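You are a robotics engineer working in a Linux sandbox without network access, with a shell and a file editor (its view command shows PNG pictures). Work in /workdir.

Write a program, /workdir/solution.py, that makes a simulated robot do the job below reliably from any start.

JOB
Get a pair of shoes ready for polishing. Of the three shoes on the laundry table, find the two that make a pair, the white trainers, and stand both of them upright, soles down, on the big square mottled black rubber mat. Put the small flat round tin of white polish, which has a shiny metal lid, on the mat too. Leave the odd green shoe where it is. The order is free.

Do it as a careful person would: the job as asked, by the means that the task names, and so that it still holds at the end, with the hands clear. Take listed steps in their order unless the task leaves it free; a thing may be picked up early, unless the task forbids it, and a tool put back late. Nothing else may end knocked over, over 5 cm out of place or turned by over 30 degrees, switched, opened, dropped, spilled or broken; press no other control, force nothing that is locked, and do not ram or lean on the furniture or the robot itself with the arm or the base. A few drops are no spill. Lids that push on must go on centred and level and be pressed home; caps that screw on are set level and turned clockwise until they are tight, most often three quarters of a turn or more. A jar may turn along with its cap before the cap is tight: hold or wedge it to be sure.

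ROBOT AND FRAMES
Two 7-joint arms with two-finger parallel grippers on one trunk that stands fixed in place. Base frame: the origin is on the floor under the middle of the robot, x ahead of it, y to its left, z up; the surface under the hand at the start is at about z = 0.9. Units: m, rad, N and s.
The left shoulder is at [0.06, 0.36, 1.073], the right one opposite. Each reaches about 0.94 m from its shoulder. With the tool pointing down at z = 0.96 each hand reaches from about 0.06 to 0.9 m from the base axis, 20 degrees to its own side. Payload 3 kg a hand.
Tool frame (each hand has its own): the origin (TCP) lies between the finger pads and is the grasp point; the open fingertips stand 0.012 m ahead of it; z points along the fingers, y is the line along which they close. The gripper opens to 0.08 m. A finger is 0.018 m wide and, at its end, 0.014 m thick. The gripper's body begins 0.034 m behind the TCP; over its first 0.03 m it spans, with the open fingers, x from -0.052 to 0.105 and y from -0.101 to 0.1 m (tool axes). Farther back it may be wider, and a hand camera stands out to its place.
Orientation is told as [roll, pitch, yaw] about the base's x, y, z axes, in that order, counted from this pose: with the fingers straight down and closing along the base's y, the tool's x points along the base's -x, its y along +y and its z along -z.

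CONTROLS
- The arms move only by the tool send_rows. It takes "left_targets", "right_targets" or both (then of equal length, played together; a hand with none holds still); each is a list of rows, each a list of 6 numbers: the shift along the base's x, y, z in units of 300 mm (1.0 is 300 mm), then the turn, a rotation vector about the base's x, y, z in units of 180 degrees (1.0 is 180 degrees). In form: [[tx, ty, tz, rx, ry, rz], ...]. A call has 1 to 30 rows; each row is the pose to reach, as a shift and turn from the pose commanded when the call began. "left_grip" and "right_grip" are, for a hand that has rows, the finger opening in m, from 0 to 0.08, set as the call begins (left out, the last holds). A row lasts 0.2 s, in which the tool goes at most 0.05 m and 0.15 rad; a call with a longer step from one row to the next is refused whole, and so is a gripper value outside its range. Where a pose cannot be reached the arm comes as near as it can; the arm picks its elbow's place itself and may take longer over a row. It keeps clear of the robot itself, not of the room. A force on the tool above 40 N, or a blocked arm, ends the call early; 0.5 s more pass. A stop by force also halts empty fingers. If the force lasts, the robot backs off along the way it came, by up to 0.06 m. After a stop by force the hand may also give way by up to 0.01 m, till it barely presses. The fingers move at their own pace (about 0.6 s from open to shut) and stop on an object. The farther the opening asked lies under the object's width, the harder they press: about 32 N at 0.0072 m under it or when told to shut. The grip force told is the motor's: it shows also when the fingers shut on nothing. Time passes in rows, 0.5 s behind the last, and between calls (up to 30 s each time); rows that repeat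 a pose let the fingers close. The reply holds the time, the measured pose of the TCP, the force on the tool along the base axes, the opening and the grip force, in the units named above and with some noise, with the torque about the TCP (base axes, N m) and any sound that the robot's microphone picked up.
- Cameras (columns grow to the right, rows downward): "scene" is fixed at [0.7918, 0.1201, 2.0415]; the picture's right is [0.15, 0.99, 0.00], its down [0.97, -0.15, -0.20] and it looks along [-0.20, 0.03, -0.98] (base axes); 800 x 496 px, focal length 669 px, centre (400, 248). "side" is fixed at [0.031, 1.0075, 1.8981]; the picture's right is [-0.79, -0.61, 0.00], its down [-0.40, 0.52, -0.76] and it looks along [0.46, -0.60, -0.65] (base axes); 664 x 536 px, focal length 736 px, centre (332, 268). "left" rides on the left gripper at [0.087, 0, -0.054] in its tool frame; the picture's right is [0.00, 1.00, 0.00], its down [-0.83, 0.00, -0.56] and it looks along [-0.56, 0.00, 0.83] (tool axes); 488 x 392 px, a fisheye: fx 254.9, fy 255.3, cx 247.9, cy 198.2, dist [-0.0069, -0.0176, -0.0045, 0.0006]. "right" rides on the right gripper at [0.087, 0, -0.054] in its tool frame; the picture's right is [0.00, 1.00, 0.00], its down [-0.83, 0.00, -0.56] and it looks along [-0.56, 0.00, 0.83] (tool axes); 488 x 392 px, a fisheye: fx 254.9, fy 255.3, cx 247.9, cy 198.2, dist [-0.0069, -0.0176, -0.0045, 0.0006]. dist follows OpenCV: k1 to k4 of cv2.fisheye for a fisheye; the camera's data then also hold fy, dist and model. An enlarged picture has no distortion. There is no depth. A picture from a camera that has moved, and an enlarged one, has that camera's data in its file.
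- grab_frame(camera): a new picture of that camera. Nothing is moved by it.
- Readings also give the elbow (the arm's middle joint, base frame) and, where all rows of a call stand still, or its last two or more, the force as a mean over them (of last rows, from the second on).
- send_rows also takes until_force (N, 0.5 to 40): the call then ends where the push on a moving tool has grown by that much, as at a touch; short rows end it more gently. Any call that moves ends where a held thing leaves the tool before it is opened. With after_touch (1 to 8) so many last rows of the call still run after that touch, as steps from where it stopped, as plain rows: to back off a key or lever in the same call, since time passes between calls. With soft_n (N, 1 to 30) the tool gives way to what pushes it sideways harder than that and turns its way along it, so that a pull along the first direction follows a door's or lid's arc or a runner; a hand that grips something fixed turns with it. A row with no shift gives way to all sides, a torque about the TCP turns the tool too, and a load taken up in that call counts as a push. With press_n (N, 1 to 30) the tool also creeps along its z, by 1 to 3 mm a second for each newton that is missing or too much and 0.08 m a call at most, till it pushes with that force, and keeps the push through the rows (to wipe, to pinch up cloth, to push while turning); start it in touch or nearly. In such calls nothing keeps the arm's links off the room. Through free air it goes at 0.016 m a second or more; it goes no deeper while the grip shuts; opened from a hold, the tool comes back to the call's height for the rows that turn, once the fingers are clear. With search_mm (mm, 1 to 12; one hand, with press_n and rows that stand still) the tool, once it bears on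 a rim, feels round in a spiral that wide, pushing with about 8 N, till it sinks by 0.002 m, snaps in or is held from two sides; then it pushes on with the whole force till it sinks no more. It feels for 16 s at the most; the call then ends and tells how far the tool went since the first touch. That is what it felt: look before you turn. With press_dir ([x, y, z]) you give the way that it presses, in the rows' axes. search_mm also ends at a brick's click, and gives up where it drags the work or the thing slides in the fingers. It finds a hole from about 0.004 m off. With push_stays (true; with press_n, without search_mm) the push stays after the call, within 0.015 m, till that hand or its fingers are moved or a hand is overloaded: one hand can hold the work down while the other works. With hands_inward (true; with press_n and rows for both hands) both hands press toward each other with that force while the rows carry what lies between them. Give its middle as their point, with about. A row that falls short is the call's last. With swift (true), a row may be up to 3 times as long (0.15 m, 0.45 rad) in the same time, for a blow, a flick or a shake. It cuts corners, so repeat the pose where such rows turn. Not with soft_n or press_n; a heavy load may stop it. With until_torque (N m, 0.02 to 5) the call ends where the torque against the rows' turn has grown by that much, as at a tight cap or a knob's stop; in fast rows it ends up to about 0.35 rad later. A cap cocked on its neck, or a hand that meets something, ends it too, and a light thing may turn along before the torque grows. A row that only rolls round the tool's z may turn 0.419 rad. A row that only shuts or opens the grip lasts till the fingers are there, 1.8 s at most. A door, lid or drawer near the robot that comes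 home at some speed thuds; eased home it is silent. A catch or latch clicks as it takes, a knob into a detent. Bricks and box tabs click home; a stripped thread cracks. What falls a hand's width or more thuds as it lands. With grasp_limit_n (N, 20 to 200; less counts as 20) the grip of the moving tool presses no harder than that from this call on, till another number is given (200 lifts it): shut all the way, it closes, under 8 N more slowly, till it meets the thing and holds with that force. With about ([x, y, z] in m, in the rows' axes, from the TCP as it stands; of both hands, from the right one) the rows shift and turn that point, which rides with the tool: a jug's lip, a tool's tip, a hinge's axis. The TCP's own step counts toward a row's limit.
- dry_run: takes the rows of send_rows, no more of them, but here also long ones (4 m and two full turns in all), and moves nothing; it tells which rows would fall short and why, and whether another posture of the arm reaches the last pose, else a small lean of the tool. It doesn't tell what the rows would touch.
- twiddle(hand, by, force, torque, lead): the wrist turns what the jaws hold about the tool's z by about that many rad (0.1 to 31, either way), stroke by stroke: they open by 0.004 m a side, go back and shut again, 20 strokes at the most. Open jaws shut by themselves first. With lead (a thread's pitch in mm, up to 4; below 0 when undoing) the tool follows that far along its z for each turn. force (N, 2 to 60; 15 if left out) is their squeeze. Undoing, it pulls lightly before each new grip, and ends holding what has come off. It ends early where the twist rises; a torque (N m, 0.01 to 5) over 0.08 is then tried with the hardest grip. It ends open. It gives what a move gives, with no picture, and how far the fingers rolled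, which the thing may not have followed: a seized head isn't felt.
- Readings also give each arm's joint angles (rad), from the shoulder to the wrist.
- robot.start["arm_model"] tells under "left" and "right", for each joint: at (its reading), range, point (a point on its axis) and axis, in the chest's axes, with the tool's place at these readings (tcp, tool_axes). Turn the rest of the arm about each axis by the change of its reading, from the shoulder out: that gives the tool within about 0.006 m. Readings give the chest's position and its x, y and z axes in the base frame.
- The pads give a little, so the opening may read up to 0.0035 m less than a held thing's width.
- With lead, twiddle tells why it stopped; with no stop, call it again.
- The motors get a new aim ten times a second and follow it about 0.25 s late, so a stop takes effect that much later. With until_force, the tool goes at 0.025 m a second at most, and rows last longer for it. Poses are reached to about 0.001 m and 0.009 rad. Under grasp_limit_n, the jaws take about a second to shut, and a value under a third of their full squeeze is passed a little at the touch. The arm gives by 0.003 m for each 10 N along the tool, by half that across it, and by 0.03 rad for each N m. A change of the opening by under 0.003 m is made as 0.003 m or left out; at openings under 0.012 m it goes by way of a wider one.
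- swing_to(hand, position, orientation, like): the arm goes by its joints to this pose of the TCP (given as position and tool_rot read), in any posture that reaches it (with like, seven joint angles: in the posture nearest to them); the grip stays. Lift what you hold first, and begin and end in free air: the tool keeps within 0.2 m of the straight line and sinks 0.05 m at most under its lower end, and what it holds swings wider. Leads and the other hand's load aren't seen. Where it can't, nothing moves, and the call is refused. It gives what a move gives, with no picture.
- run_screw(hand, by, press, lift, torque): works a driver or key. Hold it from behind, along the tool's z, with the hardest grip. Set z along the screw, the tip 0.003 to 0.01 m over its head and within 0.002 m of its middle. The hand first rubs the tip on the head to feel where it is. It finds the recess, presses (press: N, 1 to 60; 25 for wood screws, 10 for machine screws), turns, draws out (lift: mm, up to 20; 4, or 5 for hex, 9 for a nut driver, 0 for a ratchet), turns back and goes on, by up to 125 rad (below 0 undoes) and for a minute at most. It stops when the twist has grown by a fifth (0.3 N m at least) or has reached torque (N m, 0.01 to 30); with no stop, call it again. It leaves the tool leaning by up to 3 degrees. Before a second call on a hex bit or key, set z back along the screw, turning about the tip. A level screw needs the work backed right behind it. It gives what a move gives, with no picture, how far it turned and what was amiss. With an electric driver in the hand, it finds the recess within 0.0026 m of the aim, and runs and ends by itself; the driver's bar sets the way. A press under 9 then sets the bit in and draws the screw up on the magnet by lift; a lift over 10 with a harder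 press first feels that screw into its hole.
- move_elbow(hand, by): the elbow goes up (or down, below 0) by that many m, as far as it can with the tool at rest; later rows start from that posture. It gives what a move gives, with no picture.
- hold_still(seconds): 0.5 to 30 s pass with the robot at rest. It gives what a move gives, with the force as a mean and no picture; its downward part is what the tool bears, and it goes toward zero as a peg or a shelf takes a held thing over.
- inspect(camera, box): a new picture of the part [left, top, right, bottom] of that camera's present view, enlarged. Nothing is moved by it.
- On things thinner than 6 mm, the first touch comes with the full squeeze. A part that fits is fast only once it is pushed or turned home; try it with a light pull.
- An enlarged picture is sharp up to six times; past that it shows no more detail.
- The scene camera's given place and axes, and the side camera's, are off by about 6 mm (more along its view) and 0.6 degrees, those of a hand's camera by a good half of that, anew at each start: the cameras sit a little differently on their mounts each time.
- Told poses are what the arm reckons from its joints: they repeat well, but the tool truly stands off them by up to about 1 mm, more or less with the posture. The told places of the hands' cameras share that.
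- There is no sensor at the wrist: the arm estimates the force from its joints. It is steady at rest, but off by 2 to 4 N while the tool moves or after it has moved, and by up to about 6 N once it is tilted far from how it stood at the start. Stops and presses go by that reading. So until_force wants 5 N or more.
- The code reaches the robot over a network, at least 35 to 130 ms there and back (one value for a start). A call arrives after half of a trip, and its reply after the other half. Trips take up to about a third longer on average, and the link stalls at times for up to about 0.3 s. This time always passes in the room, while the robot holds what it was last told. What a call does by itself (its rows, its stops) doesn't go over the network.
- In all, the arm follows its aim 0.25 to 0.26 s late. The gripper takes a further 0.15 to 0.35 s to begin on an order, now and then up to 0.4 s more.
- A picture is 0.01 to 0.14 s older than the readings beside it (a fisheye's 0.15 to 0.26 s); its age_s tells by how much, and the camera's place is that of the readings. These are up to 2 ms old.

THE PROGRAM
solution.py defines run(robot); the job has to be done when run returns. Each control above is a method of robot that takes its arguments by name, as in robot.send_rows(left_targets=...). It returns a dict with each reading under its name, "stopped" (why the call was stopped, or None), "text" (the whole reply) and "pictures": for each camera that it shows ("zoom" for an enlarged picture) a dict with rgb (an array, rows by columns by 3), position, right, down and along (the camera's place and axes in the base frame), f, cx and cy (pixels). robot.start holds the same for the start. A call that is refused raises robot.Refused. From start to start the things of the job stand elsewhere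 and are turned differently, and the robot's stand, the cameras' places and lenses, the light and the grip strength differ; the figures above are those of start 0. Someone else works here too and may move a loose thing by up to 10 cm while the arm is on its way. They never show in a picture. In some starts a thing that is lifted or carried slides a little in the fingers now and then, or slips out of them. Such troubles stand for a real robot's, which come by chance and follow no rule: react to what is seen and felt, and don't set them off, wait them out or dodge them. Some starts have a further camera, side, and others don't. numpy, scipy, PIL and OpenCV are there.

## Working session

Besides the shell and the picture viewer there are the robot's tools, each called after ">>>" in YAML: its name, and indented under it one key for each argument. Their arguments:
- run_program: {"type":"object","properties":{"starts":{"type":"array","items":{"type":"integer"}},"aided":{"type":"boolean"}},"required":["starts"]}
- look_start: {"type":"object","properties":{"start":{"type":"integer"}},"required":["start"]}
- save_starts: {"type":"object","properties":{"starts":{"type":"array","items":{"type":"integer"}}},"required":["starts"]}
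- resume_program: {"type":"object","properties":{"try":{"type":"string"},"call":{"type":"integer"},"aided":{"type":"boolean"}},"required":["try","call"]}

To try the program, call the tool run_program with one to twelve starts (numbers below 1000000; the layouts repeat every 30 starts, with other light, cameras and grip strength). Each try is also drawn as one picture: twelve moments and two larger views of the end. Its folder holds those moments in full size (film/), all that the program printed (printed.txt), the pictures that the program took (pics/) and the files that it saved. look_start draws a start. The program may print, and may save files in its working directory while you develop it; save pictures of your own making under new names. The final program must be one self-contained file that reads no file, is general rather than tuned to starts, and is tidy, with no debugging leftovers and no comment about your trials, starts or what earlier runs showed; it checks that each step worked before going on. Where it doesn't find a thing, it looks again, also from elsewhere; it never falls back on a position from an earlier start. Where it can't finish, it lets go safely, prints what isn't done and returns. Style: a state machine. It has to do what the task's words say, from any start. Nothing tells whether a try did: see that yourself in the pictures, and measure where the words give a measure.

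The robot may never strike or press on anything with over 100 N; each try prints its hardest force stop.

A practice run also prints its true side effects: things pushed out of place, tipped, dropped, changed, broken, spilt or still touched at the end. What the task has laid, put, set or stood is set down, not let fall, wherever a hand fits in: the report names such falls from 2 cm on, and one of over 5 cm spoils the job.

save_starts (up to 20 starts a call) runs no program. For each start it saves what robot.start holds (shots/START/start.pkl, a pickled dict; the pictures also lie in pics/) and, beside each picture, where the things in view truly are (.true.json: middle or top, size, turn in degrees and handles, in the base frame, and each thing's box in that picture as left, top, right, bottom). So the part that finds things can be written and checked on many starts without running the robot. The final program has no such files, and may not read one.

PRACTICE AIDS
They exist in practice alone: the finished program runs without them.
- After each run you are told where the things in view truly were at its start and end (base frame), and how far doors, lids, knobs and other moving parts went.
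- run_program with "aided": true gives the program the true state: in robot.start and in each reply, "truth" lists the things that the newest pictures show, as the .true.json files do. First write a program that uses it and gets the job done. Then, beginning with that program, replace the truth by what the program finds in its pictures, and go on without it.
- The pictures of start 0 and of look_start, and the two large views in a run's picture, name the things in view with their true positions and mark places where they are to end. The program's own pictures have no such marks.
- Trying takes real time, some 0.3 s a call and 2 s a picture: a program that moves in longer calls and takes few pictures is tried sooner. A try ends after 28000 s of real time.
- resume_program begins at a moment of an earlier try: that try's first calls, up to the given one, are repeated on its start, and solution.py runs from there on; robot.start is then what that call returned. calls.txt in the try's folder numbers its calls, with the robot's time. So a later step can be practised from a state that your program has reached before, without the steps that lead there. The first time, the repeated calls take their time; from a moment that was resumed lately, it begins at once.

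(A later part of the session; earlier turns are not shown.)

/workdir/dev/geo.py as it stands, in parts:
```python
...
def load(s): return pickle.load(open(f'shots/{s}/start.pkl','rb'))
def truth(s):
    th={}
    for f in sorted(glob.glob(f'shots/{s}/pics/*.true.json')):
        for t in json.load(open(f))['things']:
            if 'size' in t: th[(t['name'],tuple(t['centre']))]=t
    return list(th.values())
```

View /workdir/dev/m.png

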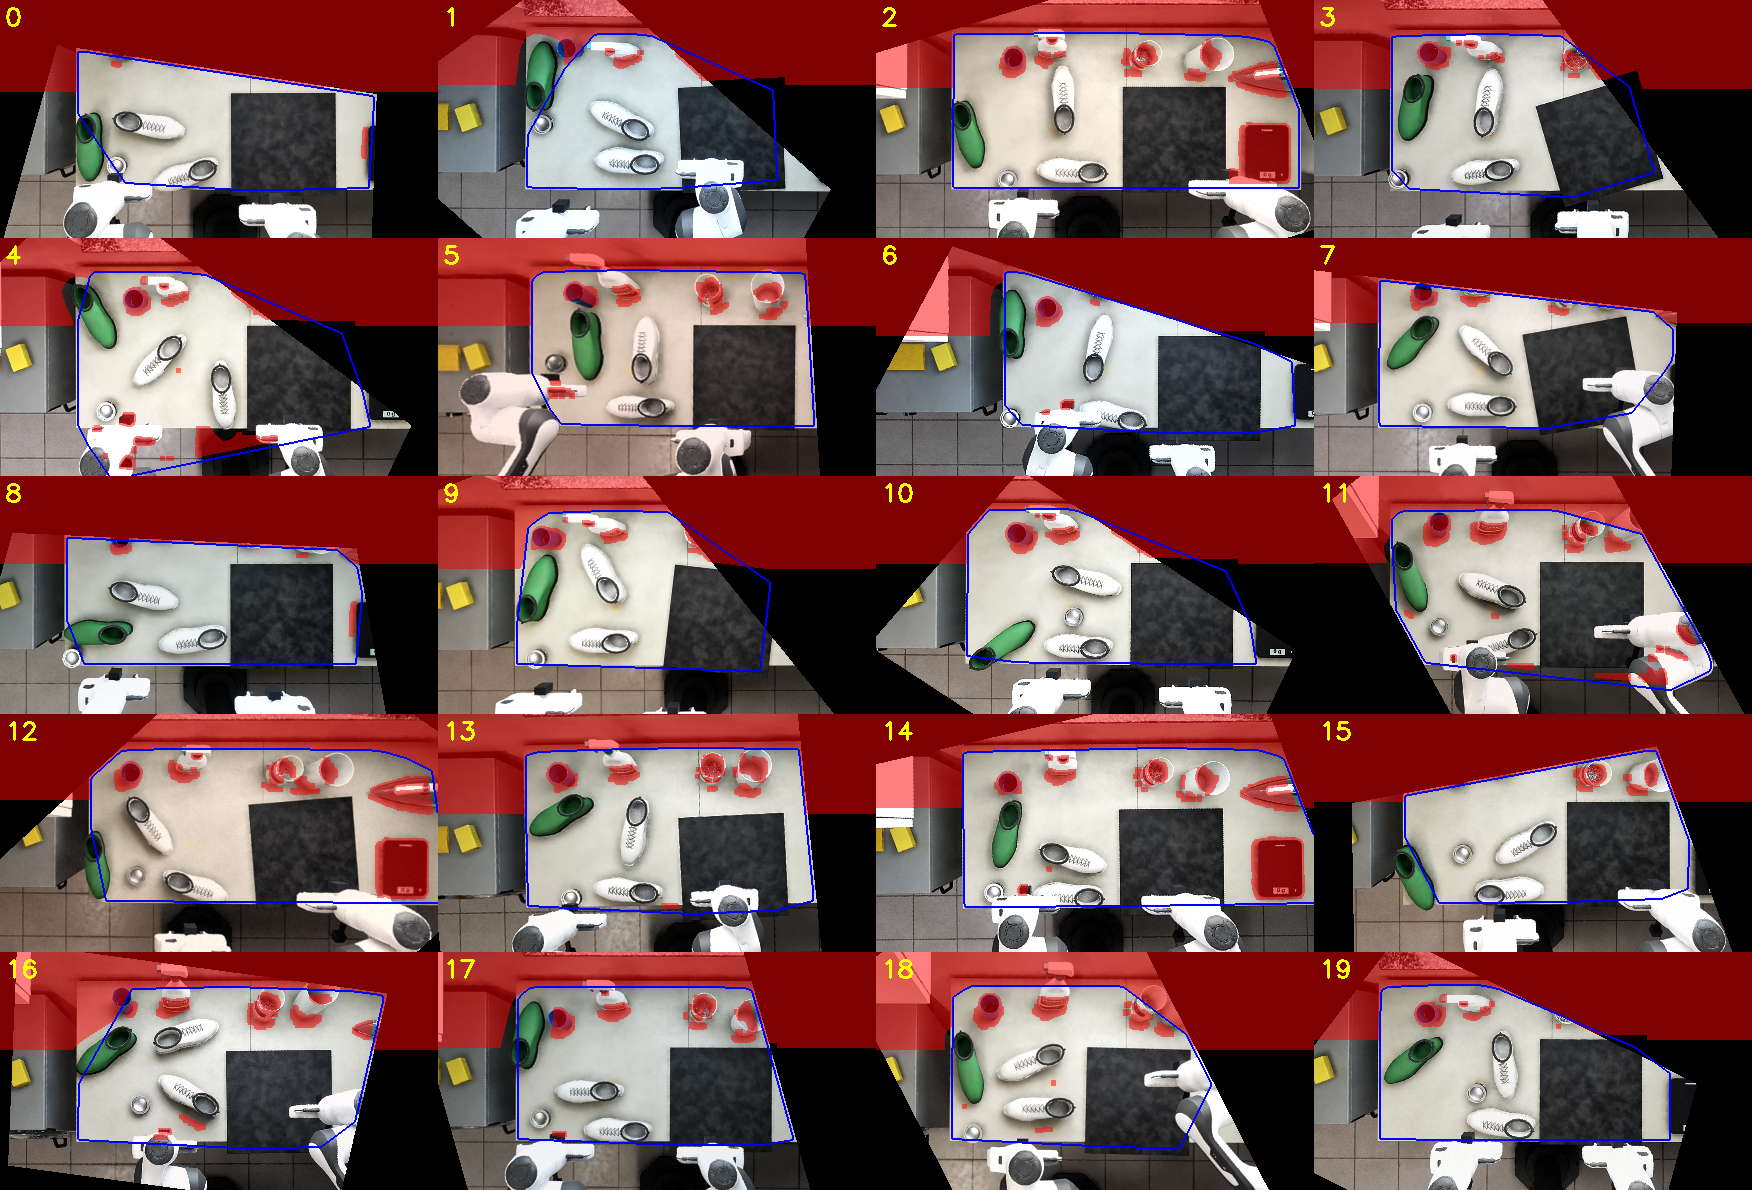

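```bash
cd /workdir; ls; ls src dev; cat src/a_head.py; cat src/b_see.py
```

```text
dev
pics
runs
shots
solution.py
src
start0
dev:
base.py
geo.py
m.png
m2.png
mont.py
offs.pkl
s1.png
s2.png
sheet.py
t1.py
t2.py
t3.py
t4.py

src:
a_head.py
b_see.py
c_map.py
"""Stands the two white trainers and the tin of polish on the rubber mat.

A state machine surveys the table, plans one move of one thing, aims with the hand's camera,
grips, carries the thing low over the table, sets it down and surveys again, until all three
things are seen on the mat. What one arm cannot take all the way is set down for the other.

A thing's place is (x, y, heading). A tool pose is (x, y, z, roll, pitch, yaw), with the yaw
unwrapped, so that straight lines between poses keep within the wrist's range.
"""
from dataclasses import dataclass
from enum import Enum, auto
from itertools import product

import cv2
import numpy as np
from scipy.spatial.transform import Rotation

# Sizes of the things, in m.
TABLE_Z = 0.9
MAT_HALF = np.array([0.21, 0.205])
MAT_THICKNESS = 0.008
SHOE_HEIGHT = 0.091
TIN_RADIUS = 0.036
TIN_HEIGHT = 0.025

# The part of the room that is searched and mapped.
AREA = np.array([[0.30, -0.80], [1.25, 0.95]])
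CELL = 0.004

HANDS = ("left", "right")
OPEN = 0.08
TOOL_DOWN = np.diag([-1.0, 1.0, -1.0])


# ---------------------------------------------------------------- geometry

def grid(*axes):
    """All combinations of the values on the axes, one per row."""
    return np.stack(np.meshgrid(*axes, indexing="ij"), -1).reshape(-1, len(axes))


def steps(half, step):
    """Values from -half to half, zero among them."""
    count = int(half / step + 1e-6)
    return np.arange(-count, count + 1) * step


def wrap(angle):
    return (angle + np.pi) % (2 * np.pi) - np.pi


def around(count):
    """Unit vectors spread evenly round a circle."""
    angle = (np.arange(count) + 0.5) * 2 * np.pi / count
    return np.column_stack([np.cos(angle), np.sin(angle)])


def at_height(xy, z):
    return np.concatenate([xy, np.broadcast_to(z, xy.shape[:-1])[..., None]], -1)


def to_world(places, points):
    """The points (m, 2 or more) of a thing's own frame at each of the places (..., 3)."""
    places = np.asarray(places)
    x, y, heading = (places[..., i, None] for i in range(3))
    cos, sin = np.cos(heading), np.sin(heading)
    u, v = points[:, 0], points[:, 1]
    return np.stack([x + cos * u - sin * v, y + sin * u + cos * v], -1)


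def to_local(place, xy):
    cos, sin = np.cos(place[2]), np.sin(place[2])
    return (xy - place[:2]) @ np.array([[cos, -sin], [sin, cos]])


def tool_axes(poses):
    poses = np.asarray(poses)
    turns = Rotation.from_euler("xyz", poses[..., 3:].reshape(-1, 3)).as_matrix()
    return (turns @ TOOL_DOWN).reshape(poses.shape[:-1] + (3, 3))


def to_base(poses, points):
    """The points (m, 3) of the tool frame at each of the tool poses (..., 6)."""
    return points @ np.swapaxes(tool_axes(poses), -1, -2) + poses[..., None, :3]


# ---------------------------------------------------------------- pictures

class View:
    """A picture that is read at points of the base frame."""

    def __init__(self, picture, shift=(0.0, 0.0, 0.0)):
        self.picture = picture
        self.position = np.asarray(picture["position"]) + shift
        self.axes = np.array([picture["right"], picture["down"], picture["along"]], np.float32)
        self.colour = np.log(picture["rgb"].astype(np.float32) + 16)
        self.light = cv2.GaussianBlur(self.colour.mean(axis=2), (0, 0), 0.7)

    def pixels(self, points):
        camera = self.picture
        ray = (points - self.position).astype(np.float32) @ self.axes.T
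        x, y, z = ray[..., 0], ray[..., 1], ray[..., 2]
        if camera.get("model") == "fisheye":
            off_axis = np.hypot(x, y) + 1e-9
            angle = np.arctan2(off_axis, z)
            bend = np.polyval(np.float32([*camera["dist"][::-1], 1]), angle * angle)
            scale = np.where(angle < 1.0, angle * bend / off_axis, 1e3)
        else:
            scale = 1 / np.maximum(z, 1e-3)
        column = camera["cx"] - 0.5 + camera["f"] * x * scale
        row = camera["cy"] - 0.5 + camera.get("fy", camera["f"]) * y * scale
        return column.astype(np.float32), row.astype(np.float32)

    def read(self, points, colour=False):
        """Log brightness (or log colour) at points (n, m, 3); NaN where they are not in view."""
        return cv2.remap(self.colour if colour else self.light, *self.pixels(points),
                         cv2.INTER_LINEAR, borderValue=(np.nan,) * 3)

    def hide(self, points):
        """Blanks the part of the picture that the hull of these points covers."""
        corners = np.clip(np.column_stack(self.pixels(points)), -2000, 2000).astype(np.int32)
        mask = np.zeros(self.light.shape, np.uint8)
        cv2.fillConvexPoly(mask, cv2.convexHull(corners), 1)
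        self.light[mask > 0] = np.nan
        self.colour[mask > 0] = np.nan


def seen_mean(values):
    """Mean along the last axis; what is out of view counts for little, not for nothing."""
    seen = np.isfinite(values)
    total = np.where(seen, values, 0).sum(-1)
    return total / (0.75 * seen.sum(-1) + 0.25 * values.shape[-1])


def rate(score, candidates):
    chunks = np.array_split(candidates, len(candidates) // 4000 + 1)
    return np.concatenate([score(chunk) for chunk in chunks])


def climb(score, start, stride, rounds):
    """Pattern search with a stride that halves each round. Returns the best and its score."""
    pattern = grid(*[steps(2, 1) * size if size else [0.0] for size in stride])
    best, value = np.asarray(start, float), -np.inf
    for halvings in range(rounds):
        candidates = best + pattern / 2 ** halvings
        values = score(candidates)
        best, value = candidates[values.argmax()], values.max()
    return best, float(value)


def peaks(places, values, count, apart):
    """The best places that lie well apart."""
    found = []
    values = values.copy()
    while len(found) < count and values.max() > 0:
        found.append(places[values.argmax()])
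        values[np.linalg.norm(places[:, :2] - found[-1][:2], axis=1) < apart] = 0
    return found


def camera_mount_error(picture, pose):
    """How far a hand's camera sits off its told place (tool axes), by the open fingers' pads."""
    view = View(picture)
    side = [(0.0486, z, 1, 0) for z in np.linspace(-0.003, 0.007, 6)]
    foot = [(y, -0.005, 0, -1) for y in np.linspace(0.041, 0.047, 6)]
    edges = np.array([(0.009, sign * y, z, 0, sign * dy, dz)
                      for y, z, dy, dz in side + foot for sign in (-1, 1)])

    def contrast(errors, reach):
        light, dark = (view.read(to_base(pose, edges[:, :3] + way * reach * edges[:, 3:])
                                 - (errors @ tool_axes(pose).T)[:, None]) for way in (1, -1))
        return seen_mean(np.clip(light - dark, -1.0, 2.0))

    errors = grid(steps(0.012, 0.0015), steps(0.012, 0.001), steps(0.015, 0.0015))
    rough = errors[rate(lambda e: contrast(e, 0.002), errors).argmax()]
    return climb(lambda e: contrast(e, 0.0006), rough, [0.001] * 3, 4)


# ---------------------------------------------------------------- finding the things

def mat_score(view, places, reach):
    """How much darker the inside of the mat's four edges is than the outside."""
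    total = 0
    for outward in np.array([(1, 0), (-1, 0), (0, 1), (0, -1)]):
        edge = (outward + np.linspace(-0.92, 0.92, 14)[:, None] * outward[::-1]) * MAT_HALF
        inside, outside = (
            view.read(at_height(to_world(places, edge + way * reach * outward),
                                TABLE_Z + MAT_THICKNESS)) for way in (-1, 1))
        total += seen_mean(np.clip(outside - inside, -0.2, 1.0)) / 4
    return total


def fit_mat(view, near):
    rough, _ = climb(lambda p: mat_score(view, p, 0.015), near, [0.012, 0.012, 0.04], 2)
    fits = [climb(lambda p: mat_score(view, p, 0.004), rough + [0, 0, turn],
                  [0.004, 0.004, 0.015], 4) for turn in (0, np.pi / 2)]
    return max(fits, key=lambda fit: fit[1])


def find_mat(view):
    places = grid(np.arange(0.5, 1.0, 0.02), np.arange(-0.65, 0.65, 0.02),
                  np.radians(np.arange(-45, 45, 7.5)))
    return fit_mat(view, places[rate(lambda p: mat_score(view, p, 0.025), places).argmax()])


def collar(count, grow):
    """Points round a trainer's dark collar, moved outward from its middle line by grow."""
    way = around(count)
    line = np.array([-0.080, 0.0]) + way * [0.050, 0.033]
    normal = way / [0.050, 0.033]
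    normal /= np.linalg.norm(normal, axis=1, keepdims=True)
    return at_height(line + grow * normal, 0.087 - 0.007 * way[:, 1] ** 2)


def instep(u, v):
    """Points on the top of a trainer, ahead of its collar."""
    points = grid(u, v)
    return at_height(points, 0.080 - 0.25 * points[:, 0] - 20 * points[:, 1] ** 2)


def trainer_score(view, places, base):
    """How well a dark collar and laces on a white upper show at the places."""
    def read(points):
        return view.read(at_height(to_world(places, points), base + points[:, 2]))

    rim = read(collar(16, 0.0))
    inner = seen_mean(np.clip(read(collar(16, -0.009)) - rim, -0.5, 0.7))
    outer = seen_mean(np.clip(read(collar(16, 0.009)) - rim, -0.1, 0.7))
    along = np.linspace(-0.015, 0.055, 8)
    upper = read(instep(along, [-0.022, 0.022]))
    laces = seen_mean(np.clip(upper - read(instep(along, [-0.005, 0.005])), -0.3, 0.3))
    white = seen_mean(np.clip(upper - rim, -0.5, 1.2))
    return inner + 0.7 * outer + 2 * laces + 0.5 * white


def tin_score(view, places, base):
    """How well the round edges of the tin's lid show at the places."""
    way = around(24)

    def read(points):
        return view.read(at_height(to_world(places, points), base + TIN_HEIGHT))

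    total = 0
    for radius in (TIN_RADIUS, 0.030, 0.025):
        across = read(way * (radius + 0.002)) - read(way * (radius - 0.002))
        sideways = 0.002 * way[:, ::-1] * [-1, 1]
        lengthwise = read(way * radius + sideways) - read(way * radius - sideways)
        total += seen_mean(np.sqrt(np.minimum(abs(across), 0.4)) - np.sqrt(np.minimum(abs(lengthwise), 0.4)))
    return total
```

```bash
cd /workdir; cat src/c_map.py; cat dev/base.py; cat dev/geo.py; cat dev/t1.py; cat dev/t4.py; cat dev/mont.py
```

```text
# ---------------------------------------------------------------- the table and its clutter

def map_points(z):
    """The middles of the map's cells at a height."""
    x, y = (np.arange(low, high, CELL) for low, high in AREA.T)
    return at_height(np.stack(np.meshgrid(x, y, indexing="ij"), -1), z)


def hull_mask(xy):
    """The map's cells within the convex hull of some points."""
    mask = np.zeros(map_points(0.0).shape[:2], np.uint8)
    cells = np.round((xy - AREA[0]) / CELL).astype(np.int32)
    cv2.fillConvexPoly(mask, cv2.convexHull(np.ascontiguousarray(cells[:, ::-1])), 1)
    return mask > 0


def distance_to(mask):
    """Each cell's distance to the mask, below zero inside it."""
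    outside, inside = (cv2.distanceTransform(part.astype(np.uint8), cv2.DIST_L2, 5)
                       for part in (~mask, mask))
    return np.clip(outside - inside, -250, 250) * CELL


def map_value(field, xy):
    cell = np.round((xy - AREA[0]) / CELL).astype(int)
    return field[np.clip(cell[..., 0], 0, field.shape[0] - 1),
                 np.clip(cell[..., 1], 0, field.shape[1] - 1)]


def find_green_shoe(view):
    """The place of the odd shoe, or None."""
    points = map_points(TABLE_Z + 0.05)
    red, green, blue = np.moveaxis(view.read(points, colour=True), -1, 0)
    mask = (green - red > 0.25) & (green - blue > 0.2) & (points[..., 0] < 1.12)
    mask = cv2.morphologyEx(mask.astype(np.uint8), cv2.MORPH_CLOSE, np.ones((7, 7), np.uint8))
    count, labels, stats, _ = cv2.connectedComponentsWithStats(mask)
    if count < 2:
        return None
    xy = points[labels == 1 + stats[1:, cv2.CC_STAT_AREA].argmax()][:, :2]
    axes = np.linalg.eigh(np.cov(xy.T))[1] if len(xy) > 100 else np.zeros((2, 2))
    low, high = (xy @ axes).min(axis=0), (xy @ axes).max(axis=0)
    if not 0.2 < high[1] - low[1] < 0.32:
        return None
    return np.array([*axes @ (low + high) / 2, np.arctan2(axes[1, 1], axes[0, 1])])


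def map_table(view, mat, things):
    """Two distance fields: to the table's top, and to whatever else stands on it."""
    points = map_points(TABLE_Z)
    xy = points[..., :2]
    colour = view.read(points, colour=True)
    unseen = np.isnan(colour[..., 0])
    colour = cv2.GaussianBlur(np.nan_to_num(colour), (0, 0), 0.8)
    slope = np.hypot(*np.gradient(colour, axis=(0, 1))).max(axis=2)
    from_mat = (abs(to_local(mat, xy)) - MAT_HALF).max(axis=2)
    beside_mat = (from_mat > 0.02) & (from_mat < 0.06) & (xy[..., 0] > mat[0] - 0.1) & ~unseen
    change = colour - np.median(colour[beside_mat], axis=0)
    tint = np.ptp(change, axis=2)
    bare = (slope < 0.04) & (tint < 0.11) & (abs(change.mean(axis=2) + 0.15) < 0.45) & ~unseen

    solid = cv2.morphologyEx(bare.astype(np.uint8), cv2.MORPH_OPEN, np.ones((3, 3), np.uint8))
    labels = cv2.connectedComponents(solid, connectivity=4)[1]
    votes = np.bincount(labels[beside_mat])
    top = np.isin(labels, 1 + np.flatnonzero(votes[1:] > 80))
    table = distance_to(hull_mask(xy[top | (from_mat < -0.03)]))

    known = from_mat < 0.02
    for thing in things:
        corners = thing.hull()
        ray = corners - view.position
        shadow = corners + ray * ((TABLE_Z - corners[:, 2]) / ray[:, 2])[:, None]
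        known |= distance_to(hull_mask(shadow[:, :2])) < 0.025
    behind = xy[..., 0] > mat[0] + MAT_HALF[0]
    clutter = ((table < -0.02) & ~bare & ~unseen) | (behind & (unseen | (table > 0)))
    clutter = cv2.morphologyEx((clutter & ~known).astype(np.uint8), cv2.MORPH_OPEN,
                               np.ones((5, 5), np.uint8))
    return table, distance_to(clutter > 0)


# ---------------------------------------------------------------- what is known of the table

SHOE_OUTLINE = np.array([(u, sign * v) for sign in (-1, 1) for u, v in (
    (-0.133, 0.008), (-0.12, 0.028), (-0.09, 0.036), (-0.06, 0.038), (-0.03, 0.039), (0.0, 0.041),
    (0.03, 0.044), (0.06, 0.045), (0.09, 0.037), (0.115, 0.025), (0.133, 0.008))])
TIN_OUTLINE = TIN_RADIUS * around(12)


@dataclass(eq=False)
class Thing:
    """A trainer, the tin or the odd shoe, standing on a surface at the height base."""
    name: str
    place: np.ndarray
    base: float = TABLE_Z

    @property
    def is_tin(self):
        return self.name == "tin"

    @property
    def outline(self):
        return TIN_OUTLINE if self.is_tin else SHOE_OUTLINE

    @property
    def top(self):
        return self.base + (TIN_HEIGHT if self.is_tin else SHOE_HEIGHT)

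    def hull(self):
        footprint = to_world(self.place, self.outline)
        return np.vstack([at_height(footprint, z) for z in (self.base, self.top)])

    def distance(self, points):
        """From points (..., 3) to the thing, taken as an upright prism with round ends."""
        local = abs(to_local(self.place, points[..., :2]))
        half_length, radius = (0.0, TIN_RADIUS) if self.is_tin else (0.09, 0.044)
        aside = np.hypot(np.maximum(local[..., 0] - half_length, 0), local[..., 1]) - radius
        return np.maximum(aside, points[..., 2] - self.top)


def mat_margins(mat, places, outline):
    """How far inside the mat's edge each point of an outline lies at the places."""
    return (MAT_HALF.min() - abs(to_local(mat, to_world(places, outline)))).min(axis=-1)


def base_under(mat, places, outline):
    """The height of the surface that a thing rests on at the places."""
    return TABLE_Z + MAT_THICKNESS * (mat_margins(mat, places, outline).max(axis=-1) > 0.005)


@dataclass
class World:
    mat: np.ndarray
    things: list
    table: np.ndarray
    clutter: np.ndarray

    def named(self, name):
        return [thing for thing in self.things if thing.name == name]

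    def on_mat(self, thing):
        return mat_margins(self.mat, thing.place, thing.outline).min() > 0.012

    def clearance(self, points, but):
        """The least distance of the points (..., m, 3) from all but one thing."""
        gap = map_value(self.clutter, points[..., :2])
        for thing in self.things:
            if thing is not but:
                gap = np.minimum(gap, thing.distance(points))
        return gap.min(axis=-1)
import numpy as np, cv2, pickle
from scipy.spatial.transform import Rotation as Rot
DOWN=np.diag([-1.,1.,-1.])
def tool_R(rpy): return Rot.from_euler('xyz',rpy).as_matrix()@DOWN
class R:
    def __init__(s,robot):
        s.r=robot; s.last=robot.start
        s.cmd={h:(np.array(robot.start[h+'_position']),tool_R(robot.start[h+'_tool_rot'])) for h in('left','right')}
    def pose(s,h): return np.array(s.last[h+'_position']),tool_R(s.last[h+'_tool_rot'])
    def move(s,h,p,Rm=None,step=0.04,grip=None,**kw):
        p0,R0=s.pose(h)
        if Rm is None: Rm=R0
        d=np.array(p)-p0; w=Rot.from_matrix(Rm@R0.T).as_rotvec()
        n=int(max(1,np.ceil(np.linalg.norm(d)/step),np.ceil(np.linalg.norm(w)/0.13)))
        n=min(n,30)
        rows=[list(d*k/n/0.3)+list(w*k/n/np.pi) for k in range(1,n+1)]
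        a={h+'_targets':rows}
        if grip is not None: a[h+'_grip']=grip
        s.last=s.r.send_rows(**a,**kw)
        if s.last['stopped'] or kw: print('move',np.round(p,4),'->',s.last[h+'_position'],(s.last['stopped'] or '')[28:75],s.last[h+'_gripper_width'])
        return s.last
    def grip(s,h,g,n=5,**kw):
        s.last=s.r.send_rows(**{h+'_targets':[[0]*6]*n,h+'_grip':g},**kw)
        print('grip',(s.last['stopped'] or '')[28:75],s.last[h+'_wrist_force'],s.last[h+'_gripper_width'],s.last[h+'_grip_force'])
import numpy as np,cv2,pickle,json,glob
from scipy.spatial.transform import Rotation as Rot
DOWN=np.diag([-1.,1.,-1.])
def project(p,P,off=0):
    d=P-(np.array(p['position'])+off)
    x=d@np.array(p['right']);y=d@np.array(p['down']);z=d@np.array(p['along'])
    if p.get('model')=='fisheye':
        r=np.hypot(x,y)+1e-9; th=np.arctan2(r,z); k=p['dist']; t2=th*th
        s=th*(1+t2*(k[0]+t2*(k[1]+t2*(k[2]+t2*k[3]))))/r
    else: s=1/z
    return p['cx']+p['f']*x*s, p['cy']+p.get('fy',p['f'])*y*s
def warp(p,P,off=0,img=None):
    u,v=project(p,P,off)
    return cv2.remap(p['rgb'] if img is None else img,(u-0.5).astype(np.float32),(v-0.5).astype(np.float32),cv2.INTER_LINEAR)
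def load(s): return pickle.load(open(f'shots/{s}/start.pkl','rb'))
def truth(s):
    th={}
    for f in sorted(glob.glob(f'shots/{s}/pics/*.true.json')):
        for t in json.load(open(f))['things']:
            if 'size' in t: th[(t['name'],tuple(t['centre']))]=t
    return list(th.values())
import sys,time; sys.path.insert(0,'dev')
from geo import load,truth
exec(open('src/a_head.py').read()+open('src/b_see.py').read())
import pickle
offs=pickle.load(open('dev/offs.pkl','rb'))
np.set_printoptions(precision=2,suppress=True,linewidth=200)
for s in range(20):
    d=load(s); T=truth(s)
    out=[]
    for i,h in enumerate(HANDS):
        e,v=camera_mount_error(d['pictures'][h],np.r_[d[h+'_position'],d[h+'_tool_rot']])
        out.append(f'{(e-offs[2*s+i])*1e3} {v:.2f}')
    v=View(d['pictures']['scene']); t0=time.time()
    m,sc=find_mat(v); tm=[t for t in T if t['name']=='rubber mat'][0]
    bias=m[:2]-tm['centre'][:2]
    print(s,*out,'mat',bias*1e3,'%.1f'%np.degrees(wrap(4*(m[2]-np.radians(tm['yaw'])))/4),'%.2f'%sc,'%.1fs'%(time.time()-t0))
    t0=time.time()
    P=grid(np.arange(.42,1.1,.008),np.arange(-.65,.8,.008),np.radians(np.arange(0,360,10)))
    f=lambda p:trainer_score(v,p,TABLE_Z)
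    R=sorted([climb(f,p,[.003,.003,.04],3) for p in peaks(P,rate(f,P),6,0.06)],key=lambda r:-r[1])
    def who(p):
        t=min(T,key=lambda t:np.hypot(*(p[:2]-bias-t['centre'][:2]))); e=p[:2]-bias-t['centre'][:2]
        return f"{t['name'][:7]}({e[0]*1e3:.0f},{e[1]*1e3:.0f},{np.degrees(wrap(p[2]-np.radians(t['yaw']))):.0f})" if np.hypot(*e)<0.03 else f'-({p[0]:.2f},{p[1]:.2f})'
    print('     ',*[f'{who(p)}:{x:.2f}' for p,x in R[:5]],'%.1fs'%(time.time()-t0)); t0=time.time()
    P=grid(np.arange(.42,1.1,.003),np.arange(-.65,.8,.003),[0.])
    f=lambda p:tin_score(v,p,TABLE_Z)
    R=sorted([climb(f,p,[.001,.001,0],3) for p in peaks(P,rate(f,P),6,0.05)],key=lambda r:-r[1])
    print('     ',*[f'{who(p)}:{x:.2f}' for p,x in R[:4]],'%.1fs'%(time.time()-t0))
import sys,time; sys.path.insert(0,'dev')
from geo import load,truth
from mont import mont
exec(open('src/a_head.py').read()+open('src/b_see.py').read()+open('src/c_map.py').read())
np.set_printoptions(precision=1,suppress=True,linewidth=200)
ims=[]
for s in range(20):
    d=load(s); T=truth(s); v=View(d['pictures']['scene'])
    tm=[t for t in T if t['name']=='rubber mat'][0]
    m,sc=find_mat(v); bias=m[:2]-tm['centre'][:2]
    v=View(d['pictures']['scene'],[*-bias,0]); m[:2]-=bias; m[2]=wrap(4*m[2])/4
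    g=find_green_shoe(v); tg=[t for t in T if t['name']=='garden clog'][0]
    print(s,bias*1e3,'%.2f'%sc,None if g is None else ((g[:2]-tg['centre'][:2])*1e3,round(np.degrees(wrap(2*(g[2]-np.radians(tg['yaw'])))/2))))
    things=[Thing('tin' if 'tin' in t['name'] else 'trainer',np.r_[t['centre'][:2],np.radians(t['yaw'])]) for t in T if t['name'] in('trainer','white polish tin')]
    if g is not None: things.append(Thing('odd',g))
    tb,cl=map_table(v,m,things)
    im=np.clip(np.exp(np.nan_to_num(v.read(map_points(.9),True)))-16,0,255).astype(np.uint8)[:,:,::-1].copy()
    im[cl<0]=im[cl<0]//2+np.uint8([0,0,127]); im[abs(tb)<0.005]=(255,0,0)
    im=np.ascontiguousarray(im[::-1,::-1]); cv2.putText(im,str(s),(5,25),0,0.8,(0,255,255),2); ims.append(im)
mont(ims,'dev/m.png',4)
import sys,cv2,numpy as np
def mont(files,out,cols=3,sc=1.0,label=True):
    ims=[]
    for f in files:
        im=cv2.imread(f) if isinstance(f,str) else f
        if sc!=1: im=cv2.resize(im,None,fx=sc,fy=sc,interpolation=cv2.INTER_AREA if sc<1 else cv2.INTER_CUBIC)
        if label and isinstance(f,str): cv2.putText(im,f.split('/')[-1][:-4],(5,18),0,0.6,(0,0,255),2)
        ims.append(im)
    h=max(i.shape[0] for i in ims);w=max(i.shape[1] for i in ims)
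    rows=(len(ims)+cols-1)//cols
    S=np.zeros((rows*h,cols*w,3),np.uint8)
    for k,i in enumerate(ims):
        S[k//cols*h:k//cols*h+i.shape[0],k%cols*w:k%cols*w+i.shape[1]]=i
    cv2.imwrite(out,S)
if __name__=='__main__':
    mont(sys.argv[4:],sys.argv[1],int(sys.argv[2]),float(sys.argv[3]))
```

```bash
cd /workdir; python3 dev/mont.py dev/m.png 2 1 start0/pics/000_scene.png start0/pics/000_side.png start0/pics/000_left.png start0/pics/000_right.png; python3 - <<'E'
import sys; sys.path.insert(0,'dev')
from geo import *
for s in range(20):
    T=truth(s)
    print(s,' | '.join(f"{t['name'][-5:]} {t['centre'][0]:.2f},{t['centre'][1]:.2f},{t['yaw']:.0f}" for t in sorted(T,key=lambda t:t['name']) if t['name'] in('trainer','white polish tin','rubber mat','garden clog')))
d=load(0); print(d.keys()); print(d['arm_model'])
print(truth(0))
E
```

```text
0  clog 0.66,0.58,177 | r mat 0.67,-0.18,90 | ainer 0.56,0.21,111 | ainer 0.75,0.34,-102 | h tin 0.59,0.48,-3
1  clog 0.94,0.52,0 | r mat 0.70,-0.22,3 | ainer 0.62,0.18,90 | ainer 0.78,0.21,67 | h tin 0.75,0.52,90
2  clog 0.71,0.57,-168 | r mat 0.69,-0.24,0 | ainer 0.57,0.17,90 | ainer 0.84,0.20,1 | h tin 0.53,0.42,16
3  clog 0.82,0.53,162 | r mat 0.68,-0.19,-164 | ainer 0.57,0.26,99 | ainer 0.84,0.24,-5 | h tin 0.54,0.60,131
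4  clog 0.94,0.55,-156 | r mat 0.69,-0.24,0 | ainer 0.63,0.06,-175 | ainer 0.76,0.31,134 | h tin 0.56,0.52,-51
5  clog 0.81,0.34,178 | r mat 0.69,-0.28,0 | ainer 0.57,0.14,90 | ainer 0.79,0.10,1 | h tin 0.74,0.48,42
6  clog 0.90,0.40,3 | r mat 0.65,-0.38,0 | ainer 0.55,0.00,80 | ainer 0.81,0.06,-12 | h tin 0.53,0.41,107
7  clog 0.83,0.55,135 | r mat 0.70,-0.12,-80 | ainer 0.59,0.28,90 | ainer 0.80,0.26,47 | h tin 0.55,0.51,-18
8  clog 0.64,0.56,93 | r mat 0.69,-0.17,0 | ainer 0.61,0.18,102 | ainer 0.78,0.37,-106 | h tin 0.53,0.66,171
9  clog 0.80,0.53,-13 | r mat 0.67,-0.18,83 | ainer 0.60,0.28,91 | ainer 0.86,0.28,34 | h tin 0.52,0.55,51
10  clog 0.57,0.42,-53 | r mat 0.69,-0.27,0 | ainer 0.57,0.14,90 | ainer 0.82,0.10,-104 | h tin 0.68,0.16,16
11  clog 0.83,0.56,-160 | r mat 0.69,-0.16,180 | ainer 0.57,0.21,108 | ainer 0.78,0.25,66 | h tin 0.64,0.45,-89
12  clog 0.64,0.56,-175 | r mat 0.69,-0.26,5 | ainer 0.56,0.17,-110 | ainer 0.80,0.35,-144 | h tin 0.60,0.40,-108
13  clog 0.85,0.44,117 | r mat 0.64,-0.23,-88 | ainer 0.56,0.18,85 | ainer 0.78,0.15,165 | h tin 0.53,0.41,-28
14  clog 0.78,0.41,164 | r mat 0.67,-0.23,0 | ainer 0.55,0.18,90 | ainer 0.69,0.16,-108 | h tin 0.56,0.47,-17
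15  clog 0.60,0.54,-159 | r mat 0.69,-0.27,0 | ainer 0.56,0.17,-90 | ainer 0.74,0.11,122 | h tin 0.70,0.36,158
16  clog 0.84,0.52,123 | r mat 0.65,-0.16,91 | ainer 0.67,0.20,58 | ainer 0.90,0.21,-70 | h tin 0.63,0.39,79
17  clog 0.91,0.58,-8 | r mat 0.66,-0.18,0 | ainer 0.54,0.23,90 | ainer 0.69,0.34,92 | h tin 0.58,0.54,37
18  clog 0.77,0.57,-169 | r mat 0.65,-0.09,-1 | ainer 0.62,0.30,91 | ainer 0.79,0.33,109 | h tin 0.52,0.55,-103
19  clog 0.82,0.55,127 | r mat 0.69,-0.16,0 | ainer 0.57,0.20,85 | ainer 0.80,0.18,-175 | h tin 0.69,0.30,9
dict_keys(['stopped', 'text', 'clock', 'left_position', 'left_tool_rot', 'left_wrist_force', 'left_torque', 'left_gripper_width', 'left_grip_force', 'left_joint angles', 'left_elbow', 'right_position', 'right_tool_rot', 'right_wrist_force', 'right_torque', 'right_gripper_width', 'right_grip_force', 'right_joint angles', 'right_elbow', 'chest position', 'chest axes', 'pictures', 'arm_model'])
{'left': {'at': [-0.10297, -0.16458, 0.05672, 1.98653, 0.00942, 1.31947, -0.04904], 'range': [[-2.86234, 2.86234], [-1.72788, 1.72788], [-2.86234, 2.86234], [0.10472, 3.03687], [-2.86234, 2.86234], [-0.57596, 3.12414], [-3.64774, 2.07694]], 'point': [[0.06, 0.36, 0.0], [0.06, 0.36, 0.0], [0.0085, 0.3547, 0.3117], [0.0898, 0.3584, 0.3252], [0.4818, 0.377, 0.3096], [0.4818, 0.377, 0.3096], [0.5697, 0.3813, 0.2026]], 'axis': [[0.0, 0.0, -1.0], [-0.1027, 0.9947, 0.0], [0.163, 0.0168, -0.9865], [-0.047, 0.9989, 0.0093], [-0.9674, -0.0478, 0.2488], [-0.0493, 0.9988, 0.0002], [0.0001, -0.0002, 1.0]], 'slides': [False, False, False, False, False, False, False], 'tcp': [0.5697, 0.3813, 0.1026], 'tool_axes': [[-1.0, -0.0003, 0.0001], [-0.0003, 1.0, 0.0002], [-0.0001, 0.0002, -1.0]]}, 'right': {'at': [0.47857, -0.07069, 0.08744, 1.83731, 0.00646, 1.3748, 0.56444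], 'range': [[-2.86234, 2.86234], [-1.72788, 1.72788], [-2.86234, 2.86234], [0.10472, 3.03687], [-2.86234, 2.86234], [-0.57596, 3.12414], [-3.64774, 2.07694]], 'point': [[0.06, -0.36, 0.0], [0.06, -0.36, 0.0], [0.0402, -0.3703, 0.3152], [0.1097, -0.3261, 0.321], [0.4412, -0.1156, 0.3271], [0.4412, -0.1156, 0.3271], [0.5155, -0.0685, 0.2201]], 'axis': [[0.0, 0.0, 1.0], [-0.4604, 0.8877, 0.0], [-0.0626, -0.0325, 0.9975], [-0.536, 0.8442, -0.0062], [0.8287, 0.5247, -0.1949], [-0.5349, 0.8449, 0.0002], [-0.0002, 0.0001, -1.0]], 'slides': [False, False, False, False, False, False, False], 'tcp': [0.5155, -0.0685, 0.1201], 'tool_axes': [[-1.0, -0.0001, 0.0002], [-0.0001, 1.0, 0.0001], [-0.0002, 0.0001, -1.0]]}}
[{'name': 'white polish tin', 'centre': [0.587, 0.478, 0.912], 'size': [0.072, 0.068, 0.025], 'yaw': -3.0, 'tilt': 0, 'foot_top_z': [0.9, 0.925], 'box': [239, 400, 285, 445]}, {'name': 'rubber mat', 'centre': [0.672, -0.182, 0.904], 'size': [0.42, 0.41, 0.008], 'yaw': 90.0, 'tilt': 0, 'foot_top_z': [0.9, 0.908], 'box': [334, 171, 514, 306]}, {'name': 'trainer', 'centre': [0.556, 0.208, 0.945], 'size': [0.265, 0.089, 0.09], 'yaw': 111.0, 'tilt': 0, 'foot_top_z': [0.9, 0.99], 'box': [338, 258, 402, 391]}, {'name': 'trainer', 'centre': [0.748, 0.345, 0.945], 'size': [0.265, 0.089, 0.09], 'yaw': -102.0, 'tilt': 0, 'foot_top_z': [0.9, 0.99], 'box': [177, 289, 303, 378]}, {'name': 'garden clog', 'centre': [0.662, 0.577, 0.945], 'size': [0.265, 0.089, 0.09], 'yaw': 177.0, 'tilt': 0, 'foot_top_z': [0.9, 0.99], 'box': [121, 365, 252, 492]}]
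```

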